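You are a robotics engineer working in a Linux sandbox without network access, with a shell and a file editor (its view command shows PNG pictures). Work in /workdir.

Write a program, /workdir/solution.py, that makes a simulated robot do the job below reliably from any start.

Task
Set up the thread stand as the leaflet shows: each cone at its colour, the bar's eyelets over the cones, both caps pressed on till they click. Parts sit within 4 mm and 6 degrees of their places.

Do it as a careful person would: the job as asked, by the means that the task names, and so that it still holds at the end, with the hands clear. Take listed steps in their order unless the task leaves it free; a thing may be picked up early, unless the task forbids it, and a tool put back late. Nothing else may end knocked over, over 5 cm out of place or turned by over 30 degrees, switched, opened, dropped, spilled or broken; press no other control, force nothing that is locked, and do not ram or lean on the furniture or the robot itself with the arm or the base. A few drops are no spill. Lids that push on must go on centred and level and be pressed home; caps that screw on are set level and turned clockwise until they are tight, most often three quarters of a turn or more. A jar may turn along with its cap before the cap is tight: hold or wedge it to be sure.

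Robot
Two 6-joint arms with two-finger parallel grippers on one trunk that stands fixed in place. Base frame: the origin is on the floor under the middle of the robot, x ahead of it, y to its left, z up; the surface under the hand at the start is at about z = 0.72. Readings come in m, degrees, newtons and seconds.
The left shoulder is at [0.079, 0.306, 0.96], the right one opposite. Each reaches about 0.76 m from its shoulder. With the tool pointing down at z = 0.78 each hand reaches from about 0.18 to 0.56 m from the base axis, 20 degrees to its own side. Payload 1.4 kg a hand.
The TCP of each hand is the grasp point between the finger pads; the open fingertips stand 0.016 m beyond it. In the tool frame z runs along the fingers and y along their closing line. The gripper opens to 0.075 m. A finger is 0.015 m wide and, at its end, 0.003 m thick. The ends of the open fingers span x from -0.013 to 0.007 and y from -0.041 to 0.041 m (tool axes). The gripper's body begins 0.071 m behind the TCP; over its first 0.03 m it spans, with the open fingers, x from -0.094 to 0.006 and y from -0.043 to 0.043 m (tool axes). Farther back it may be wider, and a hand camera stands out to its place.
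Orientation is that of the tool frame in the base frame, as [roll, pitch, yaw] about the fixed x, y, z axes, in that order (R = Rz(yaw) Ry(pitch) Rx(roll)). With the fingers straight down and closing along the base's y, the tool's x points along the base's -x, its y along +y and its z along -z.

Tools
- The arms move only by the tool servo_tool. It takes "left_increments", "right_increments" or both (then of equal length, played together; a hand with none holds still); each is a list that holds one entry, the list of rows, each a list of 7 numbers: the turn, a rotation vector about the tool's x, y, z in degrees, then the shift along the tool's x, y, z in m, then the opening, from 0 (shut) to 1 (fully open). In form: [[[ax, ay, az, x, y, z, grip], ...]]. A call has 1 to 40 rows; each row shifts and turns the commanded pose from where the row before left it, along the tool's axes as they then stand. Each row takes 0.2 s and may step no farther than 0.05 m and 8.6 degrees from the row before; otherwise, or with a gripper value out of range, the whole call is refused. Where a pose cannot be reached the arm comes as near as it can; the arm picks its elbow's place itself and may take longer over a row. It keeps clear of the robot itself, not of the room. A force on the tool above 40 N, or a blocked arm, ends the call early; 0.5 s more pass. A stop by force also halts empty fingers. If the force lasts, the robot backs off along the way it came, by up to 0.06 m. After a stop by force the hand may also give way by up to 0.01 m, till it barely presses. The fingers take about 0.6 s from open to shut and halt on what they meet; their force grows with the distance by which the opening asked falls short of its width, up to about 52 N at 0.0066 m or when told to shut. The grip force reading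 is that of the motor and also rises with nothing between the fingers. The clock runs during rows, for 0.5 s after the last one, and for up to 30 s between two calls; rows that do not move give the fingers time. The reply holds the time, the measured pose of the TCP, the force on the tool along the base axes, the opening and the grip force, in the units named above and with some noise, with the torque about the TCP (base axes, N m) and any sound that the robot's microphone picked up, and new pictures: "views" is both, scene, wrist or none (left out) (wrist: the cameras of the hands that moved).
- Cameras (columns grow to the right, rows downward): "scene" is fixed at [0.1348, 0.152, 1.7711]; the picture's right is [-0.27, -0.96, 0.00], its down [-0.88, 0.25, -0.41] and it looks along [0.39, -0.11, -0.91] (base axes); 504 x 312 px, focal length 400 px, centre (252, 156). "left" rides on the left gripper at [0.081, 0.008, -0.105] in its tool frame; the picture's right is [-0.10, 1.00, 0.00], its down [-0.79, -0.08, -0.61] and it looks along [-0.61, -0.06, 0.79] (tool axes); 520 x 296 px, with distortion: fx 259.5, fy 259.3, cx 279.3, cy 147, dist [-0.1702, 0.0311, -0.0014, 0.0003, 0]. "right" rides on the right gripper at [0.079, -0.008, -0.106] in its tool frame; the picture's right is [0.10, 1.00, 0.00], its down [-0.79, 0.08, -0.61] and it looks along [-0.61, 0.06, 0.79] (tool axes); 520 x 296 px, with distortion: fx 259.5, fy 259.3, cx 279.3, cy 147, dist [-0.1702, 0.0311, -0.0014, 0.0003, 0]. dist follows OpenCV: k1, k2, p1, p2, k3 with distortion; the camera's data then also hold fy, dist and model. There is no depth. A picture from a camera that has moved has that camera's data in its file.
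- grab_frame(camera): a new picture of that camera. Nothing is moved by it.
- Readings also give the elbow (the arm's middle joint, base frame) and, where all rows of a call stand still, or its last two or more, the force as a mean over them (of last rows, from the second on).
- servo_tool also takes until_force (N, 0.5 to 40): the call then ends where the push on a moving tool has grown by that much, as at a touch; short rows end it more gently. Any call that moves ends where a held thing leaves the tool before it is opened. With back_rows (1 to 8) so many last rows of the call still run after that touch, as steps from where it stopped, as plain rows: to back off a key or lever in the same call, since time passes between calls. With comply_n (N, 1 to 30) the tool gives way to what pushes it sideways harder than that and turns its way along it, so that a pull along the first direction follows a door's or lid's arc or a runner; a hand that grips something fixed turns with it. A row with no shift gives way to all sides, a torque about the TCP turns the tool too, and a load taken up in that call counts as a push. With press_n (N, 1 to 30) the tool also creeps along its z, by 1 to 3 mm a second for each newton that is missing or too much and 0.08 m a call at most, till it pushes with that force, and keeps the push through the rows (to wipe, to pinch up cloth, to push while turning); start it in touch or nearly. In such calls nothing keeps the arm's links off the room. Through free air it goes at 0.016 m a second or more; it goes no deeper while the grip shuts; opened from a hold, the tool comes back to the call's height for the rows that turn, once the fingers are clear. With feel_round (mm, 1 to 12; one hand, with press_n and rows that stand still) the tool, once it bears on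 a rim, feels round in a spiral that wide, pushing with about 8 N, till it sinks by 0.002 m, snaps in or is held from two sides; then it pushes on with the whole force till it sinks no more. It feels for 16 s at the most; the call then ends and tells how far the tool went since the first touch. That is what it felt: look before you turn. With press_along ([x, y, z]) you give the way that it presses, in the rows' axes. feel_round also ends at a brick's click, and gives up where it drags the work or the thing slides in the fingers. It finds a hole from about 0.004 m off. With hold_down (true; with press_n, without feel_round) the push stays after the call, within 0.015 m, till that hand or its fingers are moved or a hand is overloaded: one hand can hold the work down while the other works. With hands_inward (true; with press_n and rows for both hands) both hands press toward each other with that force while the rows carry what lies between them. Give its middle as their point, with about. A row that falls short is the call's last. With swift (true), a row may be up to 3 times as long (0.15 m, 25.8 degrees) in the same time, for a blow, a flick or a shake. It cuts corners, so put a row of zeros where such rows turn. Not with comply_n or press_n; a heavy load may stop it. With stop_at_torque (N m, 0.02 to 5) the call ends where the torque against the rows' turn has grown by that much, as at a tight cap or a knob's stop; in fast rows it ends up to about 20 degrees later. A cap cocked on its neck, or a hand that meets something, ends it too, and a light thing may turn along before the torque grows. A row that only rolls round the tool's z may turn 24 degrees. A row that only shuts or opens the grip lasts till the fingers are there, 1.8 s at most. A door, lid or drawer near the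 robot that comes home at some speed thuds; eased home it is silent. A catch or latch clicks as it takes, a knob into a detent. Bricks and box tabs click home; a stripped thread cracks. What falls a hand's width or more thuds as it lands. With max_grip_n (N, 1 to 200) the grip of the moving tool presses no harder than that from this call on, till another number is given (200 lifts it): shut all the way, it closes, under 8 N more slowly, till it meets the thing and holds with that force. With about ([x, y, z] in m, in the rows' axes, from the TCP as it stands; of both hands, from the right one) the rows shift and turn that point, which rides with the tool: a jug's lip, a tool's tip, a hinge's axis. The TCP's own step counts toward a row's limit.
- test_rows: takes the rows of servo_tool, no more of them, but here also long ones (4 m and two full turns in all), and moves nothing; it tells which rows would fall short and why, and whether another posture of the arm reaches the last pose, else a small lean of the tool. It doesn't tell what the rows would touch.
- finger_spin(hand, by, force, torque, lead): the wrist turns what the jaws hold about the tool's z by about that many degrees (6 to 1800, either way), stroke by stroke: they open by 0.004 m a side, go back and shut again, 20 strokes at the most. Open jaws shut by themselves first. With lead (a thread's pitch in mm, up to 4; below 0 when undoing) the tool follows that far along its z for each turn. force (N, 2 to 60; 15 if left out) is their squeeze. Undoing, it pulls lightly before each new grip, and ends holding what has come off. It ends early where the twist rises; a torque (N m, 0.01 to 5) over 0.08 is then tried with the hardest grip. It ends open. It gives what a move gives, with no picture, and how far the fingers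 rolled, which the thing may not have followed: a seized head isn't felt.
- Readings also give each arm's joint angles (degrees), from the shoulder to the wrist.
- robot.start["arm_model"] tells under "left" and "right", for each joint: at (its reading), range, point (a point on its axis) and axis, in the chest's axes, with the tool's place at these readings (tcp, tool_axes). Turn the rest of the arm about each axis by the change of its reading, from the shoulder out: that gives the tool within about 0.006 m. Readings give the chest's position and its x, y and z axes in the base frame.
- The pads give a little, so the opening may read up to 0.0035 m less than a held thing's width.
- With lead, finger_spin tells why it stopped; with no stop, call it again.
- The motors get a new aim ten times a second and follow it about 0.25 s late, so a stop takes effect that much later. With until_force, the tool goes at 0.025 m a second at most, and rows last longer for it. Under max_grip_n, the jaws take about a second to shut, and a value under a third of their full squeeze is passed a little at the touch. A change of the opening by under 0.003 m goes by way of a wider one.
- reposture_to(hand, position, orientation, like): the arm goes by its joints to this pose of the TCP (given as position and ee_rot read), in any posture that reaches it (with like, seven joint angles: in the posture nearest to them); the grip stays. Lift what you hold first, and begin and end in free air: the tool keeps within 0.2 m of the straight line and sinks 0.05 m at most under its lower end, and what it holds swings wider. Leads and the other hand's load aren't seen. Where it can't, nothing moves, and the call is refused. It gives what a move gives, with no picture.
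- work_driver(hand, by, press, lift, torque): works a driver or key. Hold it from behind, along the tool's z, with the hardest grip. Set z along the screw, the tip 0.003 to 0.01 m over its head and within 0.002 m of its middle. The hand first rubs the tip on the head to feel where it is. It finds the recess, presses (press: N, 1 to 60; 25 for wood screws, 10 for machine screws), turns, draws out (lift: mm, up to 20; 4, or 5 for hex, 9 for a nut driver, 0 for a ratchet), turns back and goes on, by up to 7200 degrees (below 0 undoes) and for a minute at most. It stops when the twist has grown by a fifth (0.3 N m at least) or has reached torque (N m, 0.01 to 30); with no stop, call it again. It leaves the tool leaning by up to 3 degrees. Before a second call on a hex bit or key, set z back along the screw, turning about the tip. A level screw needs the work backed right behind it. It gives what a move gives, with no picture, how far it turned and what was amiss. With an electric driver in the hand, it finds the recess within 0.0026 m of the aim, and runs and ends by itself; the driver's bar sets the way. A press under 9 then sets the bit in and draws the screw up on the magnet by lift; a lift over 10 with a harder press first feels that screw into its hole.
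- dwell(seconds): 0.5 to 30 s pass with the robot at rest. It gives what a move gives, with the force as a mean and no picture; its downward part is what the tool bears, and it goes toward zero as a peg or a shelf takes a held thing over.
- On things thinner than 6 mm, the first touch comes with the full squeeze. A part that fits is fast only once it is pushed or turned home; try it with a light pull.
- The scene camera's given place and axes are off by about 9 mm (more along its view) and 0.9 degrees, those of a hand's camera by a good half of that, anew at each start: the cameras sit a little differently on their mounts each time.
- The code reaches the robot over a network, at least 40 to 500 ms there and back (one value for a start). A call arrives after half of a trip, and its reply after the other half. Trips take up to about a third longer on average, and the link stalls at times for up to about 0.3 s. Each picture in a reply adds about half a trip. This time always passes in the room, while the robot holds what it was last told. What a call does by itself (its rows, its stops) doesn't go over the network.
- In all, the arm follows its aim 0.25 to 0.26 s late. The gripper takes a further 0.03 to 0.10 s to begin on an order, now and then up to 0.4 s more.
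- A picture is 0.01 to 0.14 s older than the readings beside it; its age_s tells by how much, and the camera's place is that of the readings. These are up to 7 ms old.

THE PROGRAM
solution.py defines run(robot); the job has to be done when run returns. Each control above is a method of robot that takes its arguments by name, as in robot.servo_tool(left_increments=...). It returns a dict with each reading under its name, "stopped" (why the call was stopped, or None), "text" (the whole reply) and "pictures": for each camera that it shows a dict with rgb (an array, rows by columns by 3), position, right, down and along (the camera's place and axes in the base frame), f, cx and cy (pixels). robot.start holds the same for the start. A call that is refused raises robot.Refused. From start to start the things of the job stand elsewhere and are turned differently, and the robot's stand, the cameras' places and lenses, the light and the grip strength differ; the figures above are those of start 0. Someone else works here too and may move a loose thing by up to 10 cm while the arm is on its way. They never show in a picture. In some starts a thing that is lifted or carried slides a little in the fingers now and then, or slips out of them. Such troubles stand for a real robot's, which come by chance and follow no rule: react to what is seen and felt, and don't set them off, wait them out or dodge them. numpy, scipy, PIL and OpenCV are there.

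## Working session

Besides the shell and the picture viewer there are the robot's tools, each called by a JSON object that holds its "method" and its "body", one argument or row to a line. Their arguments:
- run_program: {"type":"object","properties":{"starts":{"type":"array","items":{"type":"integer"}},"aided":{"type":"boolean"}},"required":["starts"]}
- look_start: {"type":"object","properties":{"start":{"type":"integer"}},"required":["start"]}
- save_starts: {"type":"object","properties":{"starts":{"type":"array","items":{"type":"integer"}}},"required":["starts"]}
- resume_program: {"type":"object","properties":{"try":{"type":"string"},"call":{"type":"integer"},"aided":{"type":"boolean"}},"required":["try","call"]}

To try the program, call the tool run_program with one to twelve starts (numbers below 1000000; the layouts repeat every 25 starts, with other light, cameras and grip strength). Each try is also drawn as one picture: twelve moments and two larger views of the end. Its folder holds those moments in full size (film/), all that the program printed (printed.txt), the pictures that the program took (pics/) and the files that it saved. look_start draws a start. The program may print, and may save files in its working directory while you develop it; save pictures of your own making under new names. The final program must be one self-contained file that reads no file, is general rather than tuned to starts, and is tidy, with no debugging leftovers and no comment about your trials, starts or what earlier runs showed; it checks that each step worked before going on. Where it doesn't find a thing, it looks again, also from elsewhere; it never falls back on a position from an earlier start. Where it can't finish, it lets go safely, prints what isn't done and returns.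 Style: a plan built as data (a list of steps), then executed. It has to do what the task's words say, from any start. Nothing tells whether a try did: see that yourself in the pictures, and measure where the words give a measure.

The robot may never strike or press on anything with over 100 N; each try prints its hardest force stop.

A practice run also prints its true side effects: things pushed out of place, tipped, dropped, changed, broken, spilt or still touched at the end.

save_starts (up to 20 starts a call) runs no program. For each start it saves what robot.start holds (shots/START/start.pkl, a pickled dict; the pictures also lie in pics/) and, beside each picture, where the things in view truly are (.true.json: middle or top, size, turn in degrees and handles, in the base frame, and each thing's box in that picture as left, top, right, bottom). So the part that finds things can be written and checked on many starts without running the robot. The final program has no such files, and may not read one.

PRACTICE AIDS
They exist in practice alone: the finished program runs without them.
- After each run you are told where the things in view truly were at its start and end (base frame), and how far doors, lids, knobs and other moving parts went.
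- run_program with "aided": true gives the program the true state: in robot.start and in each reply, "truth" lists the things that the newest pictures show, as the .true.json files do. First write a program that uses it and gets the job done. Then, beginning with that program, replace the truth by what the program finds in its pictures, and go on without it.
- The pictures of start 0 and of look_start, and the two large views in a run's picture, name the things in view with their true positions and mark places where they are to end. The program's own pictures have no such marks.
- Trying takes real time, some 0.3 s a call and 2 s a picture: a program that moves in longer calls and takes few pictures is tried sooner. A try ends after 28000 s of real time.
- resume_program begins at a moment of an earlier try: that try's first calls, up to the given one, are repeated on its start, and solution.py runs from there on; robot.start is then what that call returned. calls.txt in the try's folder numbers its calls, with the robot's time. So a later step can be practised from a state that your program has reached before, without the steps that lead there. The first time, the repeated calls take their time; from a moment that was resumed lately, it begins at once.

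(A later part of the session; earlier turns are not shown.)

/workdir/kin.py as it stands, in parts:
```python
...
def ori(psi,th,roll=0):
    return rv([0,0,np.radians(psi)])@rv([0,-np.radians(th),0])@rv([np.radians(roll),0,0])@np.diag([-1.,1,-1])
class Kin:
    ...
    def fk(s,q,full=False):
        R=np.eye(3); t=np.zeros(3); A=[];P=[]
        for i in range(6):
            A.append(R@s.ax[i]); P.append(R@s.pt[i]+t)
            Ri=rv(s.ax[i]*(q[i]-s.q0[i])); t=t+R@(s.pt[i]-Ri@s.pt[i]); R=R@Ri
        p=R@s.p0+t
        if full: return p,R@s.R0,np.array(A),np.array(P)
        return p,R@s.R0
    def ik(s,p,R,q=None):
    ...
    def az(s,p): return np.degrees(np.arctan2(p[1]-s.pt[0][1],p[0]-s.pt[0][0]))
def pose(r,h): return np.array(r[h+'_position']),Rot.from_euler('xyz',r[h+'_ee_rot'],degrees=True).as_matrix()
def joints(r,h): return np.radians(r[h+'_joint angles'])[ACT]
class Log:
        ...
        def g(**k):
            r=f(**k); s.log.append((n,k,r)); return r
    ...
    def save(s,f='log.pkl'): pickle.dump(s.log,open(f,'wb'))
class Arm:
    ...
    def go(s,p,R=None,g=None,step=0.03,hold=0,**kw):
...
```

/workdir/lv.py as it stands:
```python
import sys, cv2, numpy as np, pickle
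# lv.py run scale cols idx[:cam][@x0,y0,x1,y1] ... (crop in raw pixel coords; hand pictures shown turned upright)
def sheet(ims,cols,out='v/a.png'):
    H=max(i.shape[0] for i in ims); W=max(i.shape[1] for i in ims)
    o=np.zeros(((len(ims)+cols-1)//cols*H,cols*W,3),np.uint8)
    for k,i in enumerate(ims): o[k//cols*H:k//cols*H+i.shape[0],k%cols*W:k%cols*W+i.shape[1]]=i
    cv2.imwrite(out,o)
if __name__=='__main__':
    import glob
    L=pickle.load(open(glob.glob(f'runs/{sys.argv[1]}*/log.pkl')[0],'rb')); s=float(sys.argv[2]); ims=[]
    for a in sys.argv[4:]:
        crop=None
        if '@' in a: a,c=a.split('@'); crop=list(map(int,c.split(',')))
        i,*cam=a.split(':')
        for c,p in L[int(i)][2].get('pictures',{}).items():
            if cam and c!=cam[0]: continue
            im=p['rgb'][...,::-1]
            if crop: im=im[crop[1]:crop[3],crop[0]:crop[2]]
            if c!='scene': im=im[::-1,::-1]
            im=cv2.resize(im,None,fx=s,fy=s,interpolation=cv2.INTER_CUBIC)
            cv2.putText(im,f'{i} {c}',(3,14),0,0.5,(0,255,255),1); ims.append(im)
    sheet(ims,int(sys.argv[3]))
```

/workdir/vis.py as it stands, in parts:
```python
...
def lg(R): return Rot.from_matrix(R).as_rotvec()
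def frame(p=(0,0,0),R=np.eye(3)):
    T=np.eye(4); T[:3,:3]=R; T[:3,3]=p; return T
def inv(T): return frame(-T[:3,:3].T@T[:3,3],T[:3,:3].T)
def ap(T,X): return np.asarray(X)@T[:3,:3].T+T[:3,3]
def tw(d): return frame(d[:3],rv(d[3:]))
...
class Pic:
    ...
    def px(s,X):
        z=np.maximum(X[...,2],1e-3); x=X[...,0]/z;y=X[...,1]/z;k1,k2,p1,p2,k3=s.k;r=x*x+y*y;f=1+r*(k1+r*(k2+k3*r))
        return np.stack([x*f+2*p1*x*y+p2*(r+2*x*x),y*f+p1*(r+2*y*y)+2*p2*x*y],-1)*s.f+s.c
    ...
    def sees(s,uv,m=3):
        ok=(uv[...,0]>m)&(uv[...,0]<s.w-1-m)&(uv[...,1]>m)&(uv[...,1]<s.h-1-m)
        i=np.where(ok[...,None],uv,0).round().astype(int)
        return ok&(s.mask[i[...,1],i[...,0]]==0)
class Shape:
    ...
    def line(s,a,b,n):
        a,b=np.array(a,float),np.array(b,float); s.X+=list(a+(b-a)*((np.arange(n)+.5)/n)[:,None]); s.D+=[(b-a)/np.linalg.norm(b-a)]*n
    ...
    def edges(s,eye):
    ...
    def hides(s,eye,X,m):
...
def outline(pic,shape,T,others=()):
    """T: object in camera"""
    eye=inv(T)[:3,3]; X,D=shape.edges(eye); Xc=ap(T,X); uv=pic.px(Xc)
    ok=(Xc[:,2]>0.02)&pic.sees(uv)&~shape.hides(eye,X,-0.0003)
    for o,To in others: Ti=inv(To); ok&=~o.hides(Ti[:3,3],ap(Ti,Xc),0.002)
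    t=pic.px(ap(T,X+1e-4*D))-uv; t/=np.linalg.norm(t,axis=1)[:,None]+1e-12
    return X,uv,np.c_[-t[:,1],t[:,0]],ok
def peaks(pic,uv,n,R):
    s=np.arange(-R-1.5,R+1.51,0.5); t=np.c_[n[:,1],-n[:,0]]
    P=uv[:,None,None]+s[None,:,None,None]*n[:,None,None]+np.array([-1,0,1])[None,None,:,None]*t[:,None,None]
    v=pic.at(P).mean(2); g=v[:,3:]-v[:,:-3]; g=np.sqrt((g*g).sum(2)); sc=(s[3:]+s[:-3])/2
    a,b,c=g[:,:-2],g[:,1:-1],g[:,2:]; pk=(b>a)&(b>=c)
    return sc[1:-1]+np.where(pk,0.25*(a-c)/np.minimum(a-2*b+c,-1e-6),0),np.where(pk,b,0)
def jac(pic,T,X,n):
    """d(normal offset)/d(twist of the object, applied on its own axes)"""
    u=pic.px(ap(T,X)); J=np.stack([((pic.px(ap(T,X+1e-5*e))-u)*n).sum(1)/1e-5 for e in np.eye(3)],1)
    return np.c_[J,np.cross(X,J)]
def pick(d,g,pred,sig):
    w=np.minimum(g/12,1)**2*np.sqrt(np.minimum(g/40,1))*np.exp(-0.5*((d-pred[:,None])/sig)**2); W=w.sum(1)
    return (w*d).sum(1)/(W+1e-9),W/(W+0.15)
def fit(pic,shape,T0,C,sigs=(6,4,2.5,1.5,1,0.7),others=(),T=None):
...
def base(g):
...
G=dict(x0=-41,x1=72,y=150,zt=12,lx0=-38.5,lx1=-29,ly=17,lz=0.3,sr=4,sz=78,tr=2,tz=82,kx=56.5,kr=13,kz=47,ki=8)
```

View /workdir/v/a.png

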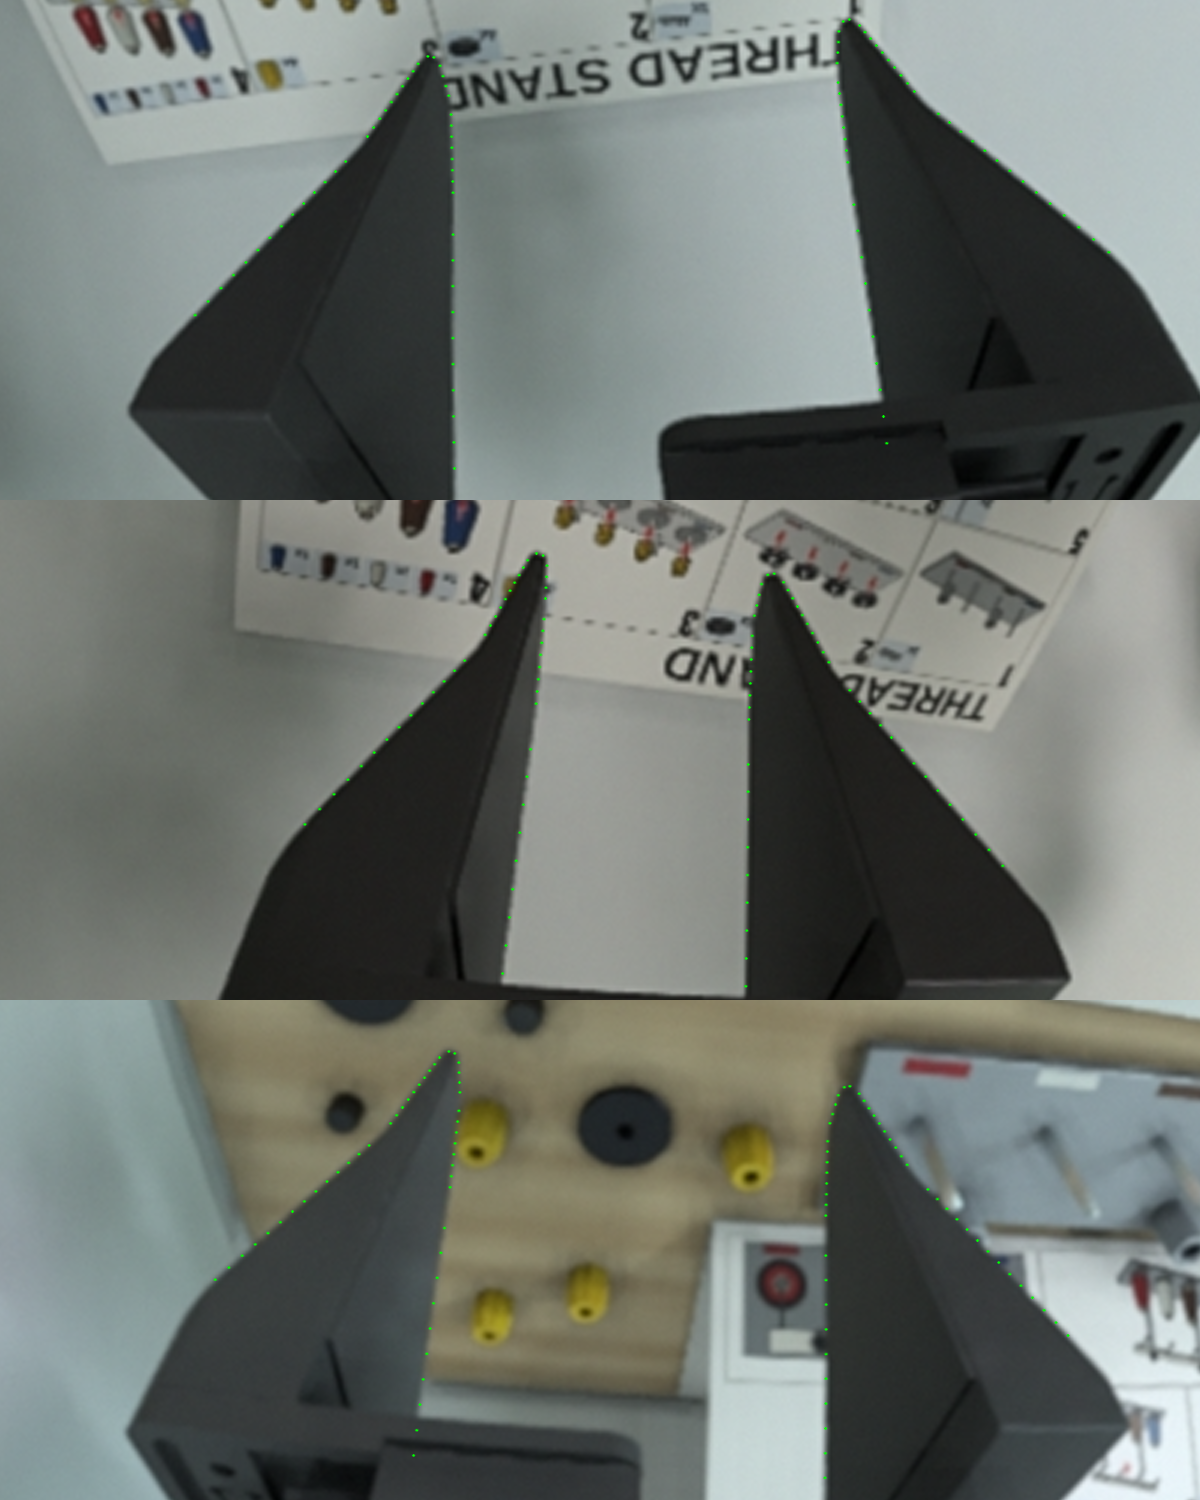

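```bash
cd /workdir; cat >> vis.py <<'E'
FV=np.array([(-54.9,2.7,-40.7),(-17.85,.15,.75),(-4.5,.1,15.7),(6.2,0,15.6),(6.75,2.7,15.9),(6.9,7.45,-11.6),(7.15,23.2,-49.8)])/1000
def fingers(o):
    s=Shape()
    for sg in (1,-1):
        P=(FV+[0,o/2,0])*[1,sg,1]
        for k,n in enumerate((10,8,4,2,10,14)):
            a,b=P[k],P[k+1]; s.line(a+(b-a)*.06,b-(b-a)*.06,n)
    return s
def finger_mask(pic,Tct,o,grow=2):
    m=np.zeros((pic.h,pic.w),np.uint8)
    P=np.r_[FV,[(.0075,.024,-.06),(0,.028,-.075),(-.09,.02,-.075),(-.09,.004,-.07)]]+[0,o/2,0]
    body=np.array([(.007,-.05,-.056),(.007,.05,-.056),(.007,.07,-.1),(.007,-.07,-.1)])
    for Q in (P,P*[1,-1,1],body):
        Q=np.concatenate([np.linspace(a,b,5) for a,b in zip(Q,np.roll(Q,-1,0))])
        cv2.fillPoly(m,[np.round(pic.px(ap(Tct,Q))).astype(np.int32)],1)
    return cv2.dilate(m,np.ones((2*grow+1,)*2,np.uint8))
def edge_maps(pic,spread):
    im=cv2.GaussianBlur(pic.im,(0,0),0.8); gx=cv2.Sobel(im,cv2.CV_32F,1,0)/8; gy=cv2.Sobel(im,cv2.CV_32F,0,1)/8
    a,b,c=(gx*gx).sum(2),(gx*gy).sum(2),(gy*gy).sum(2); mag=np.sqrt(a+c); th=0.5*np.arctan2(2*b,a-c)
    s=np.minimum(mag/10,1)*(pic.mask==0); out=[]
    for k in range(8):
        e=(s*np.cos(th-k*np.pi/8)**8).astype(np.float32)
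        if spread>1: e=cv2.dilate(e,np.ones((spread,spread),np.uint8))
        out.append(cv2.GaussianBlur(e,(0,0),spread/3))
    return np.array(out)
def search(pic,shape,T0,C,N=3000,top=5,spread=5,others=(),sigs=(3,2,1.2,.7)):
    X,uv,n,ok=outline(pic,shape,T0,others); ok=~shape.hides(inv(T0)[:3,3],X,-.0003); X=X[ok][::2]; n=n[ok][::2]
    E=edge_maps(pic,spread); k=np.round(np.arctan2(n[:,1],n[:,0])/(np.pi/8)).astype(int)%8
    d=np.random.default_rng(0).multivariate_normal(np.zeros(6),C,N,method='eigh'); Rs=Rot.from_rotvec(d[:,3:]).as_matrix()
    u=pic.px(ap(T0,X@Rs.transpose(0,2,1)+d[:,None,:3])); ok=pic.sees(u); i=np.where(ok[...,None],u,0).round().astype(int)
    sc=((E[k,i[...,1],i[...,0]]-0.35)*ok).sum(1)
    res=[fit(pic,shape,T0,C,sigs,others,T0@tw(d[j])) for j in np.argsort(-sc)[:top]]
    return max(res,key=lambda r:(r[2]-.35)*r[3])
def adj(T):
    A=np.zeros((6,6)); R=T[:3,:3]; A[:3,:3]=A[3:,3:]=R; A[:3,3:]=np.cross(T[:3,3],R.T).T; return A
E
cat > cal1.py <<'E'
from vis import *; import pickle,time
from kin import pose,Kin,joints
np.set_printoptions(suppress=True,linewidth=160,precision=2)
V,NOM=pickle.load(open('fing.pkl','rb')); B=frame((.507,.07,.72)); sh=base(G); D=[]
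for run in ('005_start14','005_start39'):
  L=pickle.load(open(f'runs/{run}/log.pkl','rb'))
  for h,i0 in (('right',254),('left',513)):
    r=L[i0][2]; Tct=fit(Pic(r['pictures'][h]),fingers(r[h+'_opening']),inv(NOM[h]),np.diag([.005]*3+[.006]*3)**2,(8,5,3,2,1.2,.7))[0]
    corr=np.eye(4); first=True; t=time.time(); sc=[]
    for i,(_,_,r) in enumerate(L[:i0]):
        if i==0 or h not in r.get('pictures',{}): continue
        p=Pic(r['pictures'][h]); p.mask=finger_mask(p,Tct,r[h+'_opening']); Tw=frame(*pose(r,h))
        T0=Tct@inv(Tw@corr)@B; A=adj(inv(B)@Tw@tw([0,0,-.1,0,0,0])); C=A@np.diag([.005]*3+[.04 if first else .025]*3)**2@A.T
        T,H,s,n=search(p,sh,T0,C,6000 if first else 2000); sc.append(s)
        if s>.65: corr=inv(Tw)@B@inv(T)@Tct; first=False
        D.append(dict(run=run,h=h,i=i,T=T,H=H,s=s,n=n,Tct=Tct,pic=p,r={k:v for k,v in r.items() if k!='pictures'},start=L[0][2]))
    print(run,h,time.time()-t,np.array(sc))
for d in D: d['pic'].im=None
pickle.dump(D,open('cal1.pkl','wb'))
E
python3 cal1.py
```

```text
005_start14 right 9.45941948890686 [0.77 0.81 0.8  0.76 0.77 0.79 0.77 0.8  0.77 0.81 0.76 0.77 0.77 0.78 0.76 0.76 0.77 0.77 0.77 0.77 0.76 0.77 0.77 0.82 0.8  0.77 0.79 0.78 0.78 0.78 0.79
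 0.79 0.77 0.81 0.79 0.78 0.78 0.79 0.76 0.79 0.8  0.8  0.79 0.78 0.76 0.78]
005_start14 left 8.685463666915894 [0.79 0.74 0.74 0.75 0.78 0.75 0.79 0.79 0.75 0.75 0.79 0.8  0.8  0.79 0.77 0.78 0.79 0.79 0.79 0.79 0.79 0.78 0.79 0.77 0.78 0.73 0.76 0.77 0.78 0.74 0.79
 0.77 0.75 0.78 0.75 0.76 0.72 0.75 0.76 0.78 0.78 0.77 0.77 0.77 0.77 0.75]
005_start39 right 8.873334884643555 [0.75 0.79 0.79 0.73 0.75 0.78 0.75 0.79 0.76 0.8  0.76 0.74 0.77 0.77 0.76 0.75 0.77 0.77 0.76 0.76 0.75 0.75 0.76 0.79 0.79 0.77 0.77 0.76 0.76 0.75 0.78
 0.76 0.75 0.79 0.77 0.76 0.76 0.78 0.75 0.78 0.78 0.8  0.77 0.76 0.75 0.77]
005_start39 left 8.518965482711792 [0.75 0.73 0.68 0.73 0.74 0.72 0.76 0.78 0.75 0.75 0.78 0.78 0.77 0.77 0.76 0.77 0.76 0.77 0.77 0.77 0.77 0.77 0.77 0.75 0.78 0.71 0.72 0.76 0.75 0.72 0.78
 0.74 0.74 0.75 0.73 0.75 0.7  0.73 0.73 0.76 0.77 0.74 0.76 0.74 0.72 0.73]
```

```bash
cd /workdir; cat > cal2.py <<'E'
from vis import *; import pickle
np.set_printoptions(suppress=True,linewidth=160,precision=2)
D=pickle.load(open('cal1.pkl','rb')); g=dict(G); keys=[k for k in g if k not in ('zt',)]; nV=len(keys)
for sig in (1,.8,.7,.6,.6):
    sh=base(g); shs=[base({**g,k:g[k]+.01}) for k in keys]; H=np.eye(nV)/2**2; b=np.array([G[k]-g[k] for k in keys])/4; st=[]; ee=[]
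    for d in D:
        p=d['pic']; p.im=p.rgb.astype(np.float32); T=d['T']; eye=inv(T)[:3,3]
        X,uv,n,ok=outline(p,sh,T); dd,gg=peaks(p,uv,n,3); m,w=pick(dd,gg,np.zeros(len(X)),sig); w=w*ok; p.im=None
        JV=np.stack([((p.px(ap(T,s.edges(eye)[0]))-uv)*n).sum(1)/.01 for s in shs],1); J=jac(p,T,X,n)
        A=(J.T*w)@J; Bm=(J.T*w)@JV; c=(J.T*w)@m; H+=(JV.T*w)@JV-Bm.T@np.linalg.solve(A,Bm); b+=(JV.T*w)@m-Bm.T@np.linalg.solve(A,c); st.append((A,Bm,c)); ee.append(np.sqrt((w*m*m).sum()/w.sum())); d['H']=A
    x=np.linalg.solve(H,b)
    for k,v in zip(keys,x): g[k]+=v
    for d,(A,Bm,c) in zip(D,st): d['T']=d['T']@tw(np.linalg.solve(A,c-Bm@x))
    print(np.mean(ee))
print({k:round(float(v),2) for k,v in g.items()}); pickle.dump(D,open('cal2.pkl','wb'))
E
python3 cal2.py
cat > cal3.py <<'E'
from vis import *; import pickle
from kin import pose,Kin,joints
from scipy.optimize import least_squares
np.set_printoptions(suppress=True,linewidth=170,precision=2)
D=pickle.load(open('cal2.pkl','rb')); B=frame((.5072,.0698,.72)); U=np.array([1e3,1e3,1e3,57.3,57.3,57.3])
for run in ('005_start14','005_start39'):
  for h in ('right','left'):
    ds=[d for d in D if d['run']==run and d['h']==h]; k=Kin(ds[0]['start'],h); out=[]
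    for d in ds:
        Tt=B@inv(d['T'])@d['Tct']; qm,_=k.ik(*pose(d['r'],h),joints(d['r'],h)); qt,_=k.ik(Tt[:3,3],Tt[:3,:3],qm); qc,_=k.ik(*d['r']['cmd'],qm)
        out.append(np.degrees([qt-qm,qc-qm,qm]))
    out=np.array(out); print(run,h,'mean',out[:,0].mean(0),'sd',out[:,0].std(0))
    if run=='005_start14':
        for o in out[10:23]: print('    ',o[0],' lag',o[1])
E
python3 cal3.py
```

```text
0.42986327298996085
0.3393905600107835
0.3074925637037107
0.29256420255721216
0.28971655664997725
{'x0': -42.52, 'x1': 71.21, 'y': 149.85, 'zt': 12.0, 'lx0': -39.09, 'lx1': -30.29, 'ly': 17.91, 'lz': 0.54, 'sr': 3.97, 'sz': 76.5, 'tr': 1.74, 'tz': 80.02, 'kx': 55.56, 'kr': 12.42, 'kz': 45.73, 'ki': 6.9}
005_start14 right mean [-0.78  2.89 -3.71  3.46 -0.4  -3.15] sd [0.26 1.14 2.44 1.35 0.21 0.31]
     [-0.5   3.85 -5.81  4.54 -0.53 -2.89]  lag [-0.16  0.36 -0.29  0.35  0.09 -0.31]
     [-0.34  4.05 -6.32  4.79 -0.38 -2.79]  lag [-0.08 -0.01 -0.61  0.52  0.26 -0.02]
     [-0.82  4.54 -7.2   5.35 -0.55 -2.9 ]  lag [ 0.27  0.04  0.56 -0.06  0.07 -0.09]
     [-0.8   4.41 -6.81  5.16 -0.48 -2.85]  lag [ 0.23 -1.99  0.56 -0.27  0.1  -0.03]
     [-0.84  3.16 -4.51  3.68 -0.62 -2.98]  lag [ 0.11  1.2  -0.67  0.42  0.04 -0.17]
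     [-0.8   4.27 -6.74  5.02 -0.56 -2.89]  lag [ 0.13  0.09  1.13 -0.45  0.06  0.05]
     [-0.73  4.37 -6.91  5.14 -0.57 -2.91]  lag [ 0.21 -0.35  0.32 -0.21  0.06  0.18]
     [-0.75  4.43 -7.12  5.26 -0.49 -2.91]  lag [ 0.14 -0.3   1.51 -1.36  0.07  0.11]
     [-0.75  4.06 -6.27  4.69 -0.5  -2.84]  lag [ 0.16 -0.33  1.34 -0.55  0.12  0.19]
     [-0.72  4.67 -7.53  5.48 -0.4  -2.89]  lag [ 0.17 -0.54  1.72 -1.15 -0.29  0.14]
     [-0.65  4.65 -7.44  5.43 -0.7  -2.92]  lag [ 0.24 -0.57  1.56 -0.84  0.57  0.18]
     [-0.77  4.66 -7.51  5.55 -0.55 -2.84]  lag [ 0.06 -0.66  1.38 -0.7   0.51 -0.38]
     [-0.65  4.35 -6.91  5.16 -0.58 -2.91]  lag [ 0.15 -0.76  1.29 -0.71  0.36  0.51]
005_start14 left mean [ 0.46 -1.38  2.23 -2.25  0.16 -2.53] sd [0.17 0.41 0.84 0.52 0.17 0.1 ]
     [ 0.74 -1.15  1.76 -2.03  0.15 -2.59]  lag [-0.54 -0.91  0.4  -0.43  0.27  0.33]
     [ 0.74 -1.17  1.75 -1.95  0.23 -2.53]  lag [-0.34 -0.85  0.3  -0.21  0.29 -0.03]
     [ 0.44 -1.08  1.62 -1.89  0.23 -2.5 ]  lag [ 0.08 -0.76  0.2  -0.02  0.03 -0.1 ]
     [ 0.43 -1.07  1.69 -2.    0.16 -2.58]  lag [ 0.01 -1.36  0.15  0.02  0.02 -0.11]
     [ 0.49 -1.29  1.8  -2.    0.24 -2.52]  lag [ 0.02  0.09  0.21  0.12 -0.   -0.1 ]
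     [ 0.51 -1.16  1.71 -1.97  0.26 -2.52]  lag [ 0.08  0.19 -1.06  0.3   0.07 -0.01]
     [ 0.46 -1.28  1.9  -2.09  0.2  -2.55]  lag [-0.02  0.18  0.27  0.18 -0.   -0.04]
     [ 0.51 -1.18  1.67 -1.9   0.24 -2.56]  lag [ 0.06  0.28  0.08 -0.33  0.1  -0.  ]
     [ 0.46 -1.15  1.64 -1.87  0.22 -2.54]  lag [-0.09  0.2   0.19  0.43 -0.05 -0.1 ]
     [ 0.52 -1.15  1.66 -1.84  0.38 -2.49]  lag [-0.01  0.25  0.17  0.36 -0.42 -0.03]
     [ 0.44 -1.17  1.73 -1.96  0.13 -2.55]  lag [-0.08  0.24  0.1   0.33  0.47 -0.09]
     [ 0.45 -1.24  1.83 -2.05  0.12 -2.61]  lag [ 0.01  0.21 -0.    0.35  0.39 -0.29]
     [ 0.45 -1.26  1.83 -2.02  0.25 -2.65]  lag [-0.05  0.17  0.08  0.22  0.16  0.47]
005_start39 right mean [-0.83  2.93 -3.94  3.72 -0.51 -3.36] sd [0.26 1.33 2.83 1.59 0.23 0.33]
005_start39 left mean [ 0.46 -1.32  2.27 -2.43  0.16 -2.4 ] sd [0.17 0.44 0.89 0.56 0.18 0.16]
```

```bash
cd /workdir; cat > cal3.py <<'E'
from vis import *; import pickle
from kin import pose,Kin,joints
np.set_printoptions(suppress=True,linewidth=170,precision=2)
D=pickle.load(open('cal2.pkl','rb')); B=frame((.5072,.0698,.72)); U=np.array([1e3,1e3,1e3,57.3,57.3,57.3])
def rows(run,h):
    ds=[d for d in D if d['run']==run and d['h']==h]; k=Kin(ds[0]['start'],h); out=[]
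    for d in ds:
        Tt=B@inv(d['T'])@d['Tct']; p,R=pose(d['r'],h); q=joints(d['r'],h); qc,_=k.ik(*d['r']['cmd'],q)
        e=np.r_[Tt[:3,3]-p,lg(Tt[:3,:3]@R.T)]; _,_,A,P=k.fk(q,True); J=np.r_[np.cross(A,p-P).T,A.T]
        M=adj(frame(B[:3,3]-p)); Cv=M@np.linalg.inv(d['H'])@M.T*0.6**2
        W=np.zeros((6,6)); W[:3,:3]=W[3:,3:]=R
        mass=[(P[1]+P[2])/2,(P[2]+P[3])/2,P[4],p-0.1*R[:,2]]; ms=[1.3,1.0,.6,.7]
        tau=np.array([sum(m*np.cross(c-P[j],[0,0,-9.81])@A[j] for l,c,m in zip((1,2,3,5),mass,ms) if l>=j) for j in range(6)])
        out.append(dict(e=e,J=J,C=Cv,q=q,lag=qc-q,tau=tau,base=adj(frame(P[0]-p)),tool=W,A=A,P=P,p=p,R=R))
    return out
F=dict(off=lambda o:(o['J'],[.05]*6), base=lambda o:(o['base'],[.01]*3+[.02]*3), tool=lambda o:(o['tool'],[.003]*3+[.02]*3),
 sag=lambda o:(o['J'][:,1:]*o['tau'][1:],[.01]*5), gain=lambda o:(o['J']*(o['q']-[.5,.5,1.5,.5,1.5,0]),[.05]*6), lag=lambda o:(o['J']*np.tanh(o['lag']/.003),[.005]*6),
 link=lambda o:(np.r_[np.array([(o['P'][2]-o['P'][1])/.264,(o['P'][3]-o['P'][2])/.252]).T,np.zeros((3,2))],[.005]*2),
 xyz=lambda o:(o['base'][:,:3],[.01]*3))
if __name__=='__main__':
  for run in ('005_start14','005_start39'):
   for h in ('right','left'):
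    R=rows(run,h); print(run,h,'meas sd',np.mean([np.sqrt(np.diag(o['C'])) for o in R],0)*U,'raw',np.mean([o['e'] for o in R],0)*U)
    for ks in ('off xyz','tool xyz','off base tool','off xyz sag','off xyz gain','off xyz lag','off xyz sag lag','off base tool sag gain lag link'):
        ks=ks.split(); Js=[np.concatenate([F[k](o)[0] for k in ks],1) for o in R]; pr=np.concatenate([F[k](R[0])[1] for k in ks])
        Ws=[np.linalg.inv(o['C']+np.diag([.0003]*3+[.001]*3)**2) for o in R]
        x=np.linalg.solve(sum(J.T@W@J for J,W in zip(Js,Ws))+np.diag(pr**-2),sum(J.T@W@o['e'] for J,W,o in zip(Js,Ws,R)))
        r=np.array([o['e']-J@x for J,o in zip(Js,R)]); print('  ',' '.join(ks).ljust(32),r.std(0)*U, x[:6]*57.3 if ks[0]=='off' else x[:6]*U,x[6:9]*1e3 if ks[1]=='xyz' else '',x[9:]*57.3 if ks[1]=='xyz' and len(ks)==3 else '')
E
python3 cal3.py
```

```text
005_start14 right meas sd [0.37 0.3  0.5  0.09 0.13 0.06] raw [ 2.57 -7.45 -7.08 -2.12  1.72  2.25]
   off xyz                          [0.86 1.22 1.28 0.22 0.16 0.17] [-0.57  0.39  0.83  1.62 -0.5  -2.9 ] [8.67 3.17 1.82] 
   tool xyz                         [1.54 2.03 1.48 0.65 0.36 0.28] [ 3.42  0.35 -3.34 -0.29  2.62 -2.48] [ 6.16 -5.26 -8.57] 
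   off base tool                    [0.81 0.99 0.9  0.16 0.18 0.14] [-0.42  2.35  0.24  1.53 -1.01 -1.96]  
   off xyz sag                      [0.8  1.12 1.28 0.21 0.15 0.17] [-0.58 -2.06  0.71  2.3  -0.5  -2.94] [11.17  5.13 -6.07] [0.14 0.03 0.95 0.37 1.13]
   off xyz gain                     [0.9  1.04 1.35 0.2  0.17 0.16] [-0.55 -0.81  1.05  2.69 -0.48 -2.96] [10.9   4.82 -5.16] [-0.28 -0.01 -0.76 -1.05 -0.58 -0.58]
   off xyz lag                      [0.69 0.76 1.21 0.19 0.16 0.15] [-0.42  0.53  0.68  1.62 -0.43 -2.8 ] [8.6  2.11 1.93] [-0.16 -0.04 -0.08 -0.03 -0.14 -0.04]
   off xyz sag lag                  [0.55 0.67 1.2  0.17 0.16 0.15] [-0.45 -1.24 -0.18  2.14 -0.42 -2.83] [ 9.88  3.4  -4.13] 
   off base tool sag gain lag link  [0.51 0.45 0.72 0.13 0.13 0.1 ] [-0.36  0.58  2.17  1.71 -1.08 -2.07]  
005_start14 left meas sd [0.35 0.34 0.42 0.08 0.12 0.07] raw [-0.45 -0.56 -0.14  0.29 -1.56 -2.75]
   off xyz                          [0.55 1.02 0.55 0.1  0.09 0.14] [-0.09 -0.52  0.59 -1.45 -0.01 -3.05] [-4.57 -1.75 -1.35] 
   tool xyz                         [0.5  0.88 0.7  0.27 0.2  0.17] [-1.57  2.51 -3.11  0.08 -1.27  2.88] [-1.44 -2.62 -3.23] 
   off base tool                    [0.43 0.98 0.54 0.1  0.1  0.14] [-0.03  0.02  0.42 -1.26 -0.25 -2.89]  
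   off xyz sag                      [0.54 0.89 0.55 0.1  0.11 0.14] [-0.22 -2.08  0.78 -0.98 -0.04 -3.17] [-2.41 -3.71 -5.46] [0.09 0.01 0.47 0.86 0.11]
   off xyz gain                     [0.54 0.89 0.57 0.1  0.09 0.14] [-0.14 -1.28  0.84 -0.7  -0.01 -3.09] [-2.61 -2.93 -5.17] [-0.14  0.19 -0.37 -0.62 -0.05  0.02]
   off xyz lag                      [0.46 0.62 0.52 0.08 0.09 0.09] [-0.   -0.45  0.54 -1.46  0.03 -2.98] [-4.62 -1.12 -1.15] [-0.18 -0.01 -0.01 -0.   -0.1  -0.06]
   off xyz sag lag                  [0.4  0.57 0.5  0.07 0.08 0.08] [-0.12 -1.55  0.33 -1.07  0.   -3.08] [-3.5  -2.55 -4.47] 
   off base tool sag gain lag link  [0.3  0.5  0.47 0.07 0.07 0.07] [ 0.03 -1.22  0.08 -0.87 -0.29 -2.74]  
005_start39 right meas sd [0.36 0.3  0.47 0.09 0.13 0.06] raw [ 2.39 -7.86 -6.53 -2.12  1.79  2.44]
   off xyz                          [0.92 1.19 1.41 0.2  0.19 0.19] [-0.64  0.35  0.97  1.55 -0.63 -3.14] [8.41 3.3  2.63] 
   tool xyz                         [1.54 2.02 1.61 0.64 0.41 0.28] [ 3.97  0.11 -3.92 -0.39  2.65 -2.65] [ 6.35 -5.06 -8.4 ] 
   off base tool                    [0.87 0.94 0.98 0.15 0.19 0.14] [-0.47  2.38  0.39  1.35 -1.04 -1.72]  
   off xyz sag                      [0.89 1.08 1.43 0.2  0.18 0.19] [-0.65 -1.82  0.51  2.2  -0.63 -3.17] [10.47  4.91 -4.64] [0.13 0.07 0.99 0.19 1.36]
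   off xyz gain                     [1.   1.04 1.54 0.19 0.2  0.16] [-0.64 -0.89  1.16  2.7  -0.61 -3.2 ] [10.78  5.04 -4.66] [-0.14  0.1  -0.65 -0.98 -0.56 -0.6 ]
   off xyz lag                      [0.81 0.81 1.38 0.17 0.2  0.18] [-0.67  0.49  0.83  1.53 -0.62 -3.14] [7.82 2.93 2.92] [-0.16 -0.03 -0.06 -0.01 -0.12 -0.04]
   off xyz sag lag                  [0.74 0.76 1.39 0.16 0.2  0.18] [-0.75 -1.07 -0.34  2.04 -0.63 -3.23] [ 8.42  4.29 -2.93] 
   off base tool sag gain lag link  [0.6  0.6  0.85 0.12 0.13 0.09] [-0.54  1.23  1.95  0.69 -1.12 -2.57]  
005_start39 left meas sd [0.37 0.36 0.45 0.09 0.13 0.07] raw [-0.11 -0.88 -0.64  0.23 -1.62 -2.63]
   off xyz                          [0.67 1.06 0.58 0.12 0.14 0.16] [-0.1  -0.45  0.55 -1.54 -0.01 -2.93] [-4.65 -1.81 -1.61] 
   tool xyz                         [0.58 0.89 0.73 0.28 0.25 0.18] [-2.23  2.7  -2.82  0.08 -1.34  2.75] [-1.78 -2.87 -3.67] 
   off base tool                    [0.53 0.97 0.58 0.12 0.14 0.16] [-0.04 -0.04  0.33 -1.16 -0.31 -2.27]  
   off xyz sag                      [0.58 0.93 0.58 0.11 0.14 0.16] [-0.25 -2.29  0.87 -1.   -0.05 -3.07] [-2.07 -4.11 -6.42] [ 0.11 -0.01  0.55  1.22 -0.39]
   off xyz gain                     [0.57 0.91 0.6  0.12 0.13 0.16] [-0.14 -1.23  0.72 -0.69 -0.03 -2.96] [-2.8  -2.9  -5.93] [-0.17  0.2  -0.39 -0.69  0.1  -0.16]
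   off xyz lag                      [0.58 0.72 0.53 0.11 0.13 0.12] [-0.01 -0.41  0.49 -1.52  0.02 -2.87] [-4.69 -1.37 -1.65] [-0.17 -0.02 -0.03 -0.04 -0.06 -0.08]
   off xyz sag lag                  [0.45 0.64 0.49 0.1  0.12 0.12] [-0.14 -1.92  0.31 -1.03 -0.01 -3.  ] [-2.93 -3.25 -5.84] 
   off base tool sag gain lag link  [0.37 0.58 0.48 0.08 0.1  0.1 ] [-0.01 -1.14 -0.13 -1.1  -0.34 -2.11]  
```

```bash
cd /workdir
cat > solution.py <<'E'
import sys,os
sys.path.insert(0,'/workdir')
from kin import *
np.set_printoptions(suppress=True,linewidth=170,precision=2)
LAG=np.radians([.22,.9,.4,.4,.6,.45])
def run(robot):
    robot=Log(robot); f=open('out.txt','w'); h='right'; a=Arm(robot,h); k=a.k; rng=np.random.default_rng(0)
    sys.stdout=f
    def play(qs,g=1,**kw):
        rows=[]
        for q in qs:
            p,R=k.fk(q); rows.append([*np.degrees(lg(a.R.T@R)),*(a.R.T@(p-a.p)),g]); a.p,a.R=p,R
        r=robot.servo_tool(right_increments=[[[float(x) for x in w] for w in rows]],**kw); r['cmd']=(a.p,a.R); r['qs']=qs
        return k.ik(*pose(r,h),joints(r,h))[0],r
    def rep(tag,q,qt): print(tag,'mm',(k.fk(q)[0]-k.fk(qt)[0])*1000,'deg',np.degrees(q-qt))
    try:
        for p,th in [((.47,-0.02,.86),25),((.5,.1,.86),40),((.55,.05,.96),45),((.5,-.25,.8),25)]:
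            p=np.array(p); R=ori(k.az(p),th); qt,e=k.ik(p,R); qu,_=k.ik(p+[0,0,.01],R,qt); dn=qt-qu; print('pose',p,e,np.degrees(qt),np.degrees(dn))
            for m in 'ABCD':
                a.go(p+rng.normal(0,.01,3)+[0,0,.03],R)
                if m=='A':
                    s=np.sign(dn); s[[0,4,5]]=1; back=s*np.maximum(np.abs(dn),np.radians([.5,.6,.6,.8,.6,.6])); off=s*LAG
                    for it in range(4):
                        q,_=play([qt-back-s*LAG]*2+[qt+off-back*u for u in (1,.6,.3,.1,0,0)]); rep('RA',q,qt); off=off+0.8*(qt-q)
                if m=='B':
                    off=np.zeros(6)
                    for it in range(4):
                        q,_=play([qt+off+LAG*u for u in (2.5,-2.5,2.2,-2,1.8,-1.6,1.4,-1.2,1,-.8,.5,0)]); rep('RB',q,qt); off=off+0.8*(qt-q)
                if m=='C':
                    qc=qt.copy(); q,_=play([qc,qc]); rep('RC0',q,qt)
                    for it in range(5):
                        e=qt-q; qc=np.where(np.abs(e)>np.radians(.1),qt+np.sign(e)*np.maximum(LAG,np.sign(e)*(qc-q)),qc); q,_=play([qc,qc]); rep('RC',q,qt)
                if m=='D':
                    off=np.zeros(6)
                    for it in range(4):
                        q,_=play([qt+off+LAG*u for u in (2,2,-2,-2,1.6,1.6,-1.3,-1.3,1,1,-.7,-.7,0)]); rep('RD',q,qt); off=off+0.8*(qt-q)
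            for i in range(1,7):
                qd=qt+dn*.2*i; q,_=play([qd+off+np.where(np.abs(dn)>.001,np.sign(dn),0)*LAG]); rep('Rdown',q,qd)
        p=np.array([.44,-.31,.78]); R=ori(0,30); a.go(p,R,g=0)
        for z in np.arange(.745,.70,-.004):
            qc,_=k.ik(np.array([.44,-.31,z]),R,q); q,r=play([qc,qc,qc],0); print('Rpress',round(z,3),pose(r,h)[0]*1000,np.degrees(qc-q),r['right_wrist_force'],r['right_ft_torque'],r['stopped'])
            if r['stopped']: break
        a.go((.44,-.31,.85)); a.go((.58,-.24,.85),ori(25,62),views='wrist')
        for z in np.arange(.81,.735,-.005):
            r=a.go((.58,-.24,z),hold=2)
            if pose(r,h)[0][2]-z>.02: break
        robot.grab_frame(camera='scene')
        a.go((.58,-.24,.85))
    finally:
        robot.save(); f.close(); sys.stdout=sys.__stdout__
E
```

```text
(no output)
```

{"method": "run_program", "body": {
  "starts": [14]
}}

```text
start 14: the program crashed; ended at 13 s after 7 calls; force stops 0; side effects: none; picture: runs/006_start14/film.png
truly, at the start (base frame, m): cone pad middle [0.402, -0.125, 0.724], turned 168.0 degrees; cone holder middle [0.627, -0.376, 0.735], turned -96.0 degrees; thread cone middle [0.515, 0.282, 0.767], turned -40.0 degrees; cone pad middle [0.367, -0.235, 0.724], turned -33.0 degrees; cone holder middle [0.652, -0.182, 0.735], turned -42.0 degrees; thread cone middle [0.398, 0.414, 0.767], turned 80.0 degrees; cone pad middle [0.498, -0.141, 0.724], turned -74.0 degrees; cone holder middle [0.669, -0.29, 0.735], turned 39.0 degrees; thread cone middle [0.414, 0.302, 0.767], turned 35.0 degrees; cone pad middle [0.492, -0.223, 0.724], turned 21.0 degrees; cone holder middle [0.515, -0.299, 0.735], turned 18.0 degrees; thread cone middle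 [0.494, 0.403, 0.767], turned 62.0 degrees; mast middle [0.668, 0.422, 0.817], turned -18.0 degrees; mast middle [0.646, 0.353, 0.817], turned -18.0 degrees; guide bar middle [0.395, 0.052, 0.726], turned -90.0 degrees; mast cap middle [0.397, -0.393, 0.728], turned -73.0 degrees
truly, at the end (base frame, m): cone pad middle [0.402, -0.125, 0.724], turned 168.0 degrees; cone holder middle [0.627, -0.376, 0.735], turned -96.0 degrees; thread cone middle [0.515, 0.282, 0.767], turned -40.0 degrees; cone pad middle [0.367, -0.235, 0.724], turned -33.0 degrees; cone holder middle [0.652, -0.182, 0.735], turned -42.0 degrees; thread cone middle [0.398, 0.414, 0.767], turned 80.0 degrees; cone pad middle [0.498, -0.141, 0.724], turned -74.0 degrees; cone holder middle [0.669, -0.29, 0.735], turned 39.0 degrees; thread cone middle [0.414, 0.302, 0.767], turned 35.0 degrees; thread cone middle [0.494, 0.403, 0.767], turned 62.0 degrees; mast middle [0.668, 0.422, 0.817], turned -18.0 degrees; mast middle [0.646, 0.353, 0.817], turned -18.0 degrees; guide bar middle [0.395, 0.052, 0.726], turned -90.0 degrees; thread stand base middle [0.522, 0.07, 0.761], turned -90.0 degrees; iron heat dial middle [0.489, 0.62, 0.94], turned to 0.0 degrees (shut 0.0, open 270.0); iron middle [0.474, 0.619, 0.936], turned 0.0 degrees
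truly, parts that move: iron heat dial turns from 0 (shut) to 270 (open) degrees: 0 at the start, 0 to 0 on the way, 0 at the end
Traceback (most recent call last):
  File "solution.py", line 28, in run
    q,_=play([qt+off+LAG*u for u in (2.5,-2.5,2.2,-2,1.8,-1.6,1.4,-1.2,1,-.8,.5,0)]); rep('RB',q,qt); off=off+0.8*(qt-q)
        ~~~~^^^^^^^^^^^^^^^^^^^^^^^^^^^^^^^^^^^^^^^^^^^^^^^^^^^^^^^^^^^^^^^^^^^^^^^^
  File "solution.py", line 13, in play
    r=robot.servo_tool(right_increments=[[[float(x) for x in w] for w in rows]],**kw); r['cmd']=(a.p,a.R); r['qs']=qs
  File "/workdir/kin.py", line 41, in g
    r=f(**k); s.log.append((n,k,r)); return r
Refused: row 1 steps farther than a row can; nothing moved
```

```bash
cd /workdir; d=$(ls -d runs/* | tail -1); grep -E "^(R|pose)" $d/out.txt | cut -c1-150; tail -18 $d/out.txt | cut -c1-130
```

```text
pose [ 0.47 -0.02  0.86] 5.782544959593559e-08 [34.34 40.38 78.29 36.32 90.    0.  ] [-0.    0.58  1.35 -1.94 -0.   -0.  ]
RA mm [ 0.  -0.2  0.8] deg [ 0.02  0.01 -0.24  0.32  0.17  0.15]
RA mm [-0.8 -0.1 -2. ] deg [ 0.01  0.14  0.19 -0.12 -0.12 -0.05]
RA mm [0.6 0.4 0.8] deg [ 0.11  0.12 -0.39  0.27  0.36  0.13]
RA mm [ 0.1 -0.3 -0.5] deg [-0.07  0.1  -0.08  0.08 -0.27 -0.58]
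pose [ 0.47 -0.02  0.86] 5.782544959593559e-08 [34.34 40.38 78.29 36.32 90.    0.  ] [-0.    0.58  1.35 -1.94 -0.   -0.  ]
right t 2.8 cmd [ 0.47 -0.02  0.9 ] err [-3.4 -2.8  3.6] [ 0.4  0.5 -0.7] F [-8.9, -6.4, -2.2] q [33.9, 37.8, 0.0, 73.3, 44.2, 89.
RA mm [ 0.  -0.2  0.8] deg [ 0.02  0.01 -0.24  0.32  0.17  0.15]
RA mm [-0.8 -0.1 -2. ] deg [ 0.01  0.14  0.19 -0.12 -0.12 -0.05]
RA mm [0.6 0.4 0.8] deg [ 0.11  0.12 -0.39  0.27  0.36  0.13]
RA mm [ 0.1 -0.3 -0.5] deg [-0.07  0.1  -0.08  0.08 -0.27 -0.58]
right t 12.4 cmd [ 0.47 -0.03  0.89] err [ -4.3  -0.3 -14.8] [-0.8  1.5  0.3] F [4.5, 3.8, -2.4] q [33.9, 39.6, 0.0, 74.9, 42.3, 8
```

```bash
cd /workdir; python3 - <<'E'
s=open('solution.py').read()
s=s.replace("        rows=[]\n        for q in qs:","        rows=[]\n        if np.linalg.norm(k.fk(qs[0])[0]-a.p)>.02: qs=[(qs[0]+k.ik(a.p,a.R,qs[0])[0])/2]+qs\n        for q in qs:")
s=s.replace("(2.5,-2.5,2.2,-2,1.8,-1.6,1.4,-1.2,1,-.8,.5,0)]","(2,-2,1.9,-1.8,1.7,-1.6,1.4,-1.2,1,-.8,.5,0)]").replace("LAG=np.radians([.22,.9,.4,.4,.6,.45])","LAG=np.radians([.22,.9,.4,.4,.6,.45]); ALT=LAG*[1,1,-1,1,1,1]").replace("qt+off+LAG*u","qt+off+ALT*u")
open('solution.py','w').write(s)
E
```

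```text
(no output)
```

{"method": "run_program", "body": {
  "starts": [14]
}}

```text
start 14: the program ran to its end; ended at 223 s after 130 calls; force stops 1, the hardest at 40 N; side effects: none; picture: runs/007_start14/film.png
truly, at the start (base frame, m): cone pad middle [0.402, -0.125, 0.724], turned 168.0 degrees; cone holder middle [0.627, -0.376, 0.735], turned -96.0 degrees; thread cone middle [0.515, 0.282, 0.767], turned -40.0 degrees; cone pad middle [0.367, -0.235, 0.724], turned -33.0 degrees; cone holder middle [0.652, -0.182, 0.735], turned -42.0 degrees; thread cone middle [0.398, 0.414, 0.767], turned 80.0 degrees; cone pad middle [0.498, -0.141, 0.724], turned -74.0 degrees; cone holder middle [0.669, -0.29, 0.735], turned 39.0 degrees; thread cone middle [0.414, 0.302, 0.767], turned 35.0 degrees; cone pad middle [0.492, -0.223, 0.724], turned 21.0 degrees; cone holder middle [0.515, -0.299, 0.735], turned 18.0 degrees; thread cone middle [0.494, 0.403, 0.767], turned 62.0 degrees; mast middle [0.668, 0.422, 0.817], turned -18.0 degrees; mast middle [0.646, 0.353, 0.817], turned -18.0 degrees; guide bar middle [0.395, 0.052, 0.726], turned -90.0 degrees; mast cap middle [0.397, -0.393, 0.728], turned -73.0 degrees
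truly, at the end (base frame, m): cone pad middle [0.402, -0.125, 0.724], turned 168.0 degrees; thread cone middle [0.515, 0.282, 0.767], turned -40.0 degrees; cone pad middle [0.367, -0.235, 0.724], turned -33.0 degrees; cone holder middle [0.652, -0.182, 0.735], turned -42.0 degrees; thread cone middle [0.398, 0.414, 0.767], turned 80.0 degrees; cone pad middle [0.498, -0.141, 0.724], turned -74.0 degrees; cone holder middle [0.669, -0.29, 0.735], turned 39.0 degrees; thread cone middle [0.414, 0.302, 0.767], turned 35.0 degrees; cone pad middle [0.492, -0.223, 0.724], turned 21.0 degrees; cone holder middle [0.515, -0.299, 0.735], turned 18.0 degrees; thread cone middle [0.494, 0.403, 0.767], turned 62.0 degrees; mast middle [0.668, 0.422, 0.817], turned -18.0 degrees; mast middle [0.646, 0.353, 0.817], turned -18.0 degrees; guide bar middle [0.395, 0.052, 0.726], turned -90.0 degrees; mast cap middle [0.397, -0.393, 0.728], turned -73.0 degrees; mast cap middle [0.392, -0.316, 0.728], turned -107.0 degrees
```

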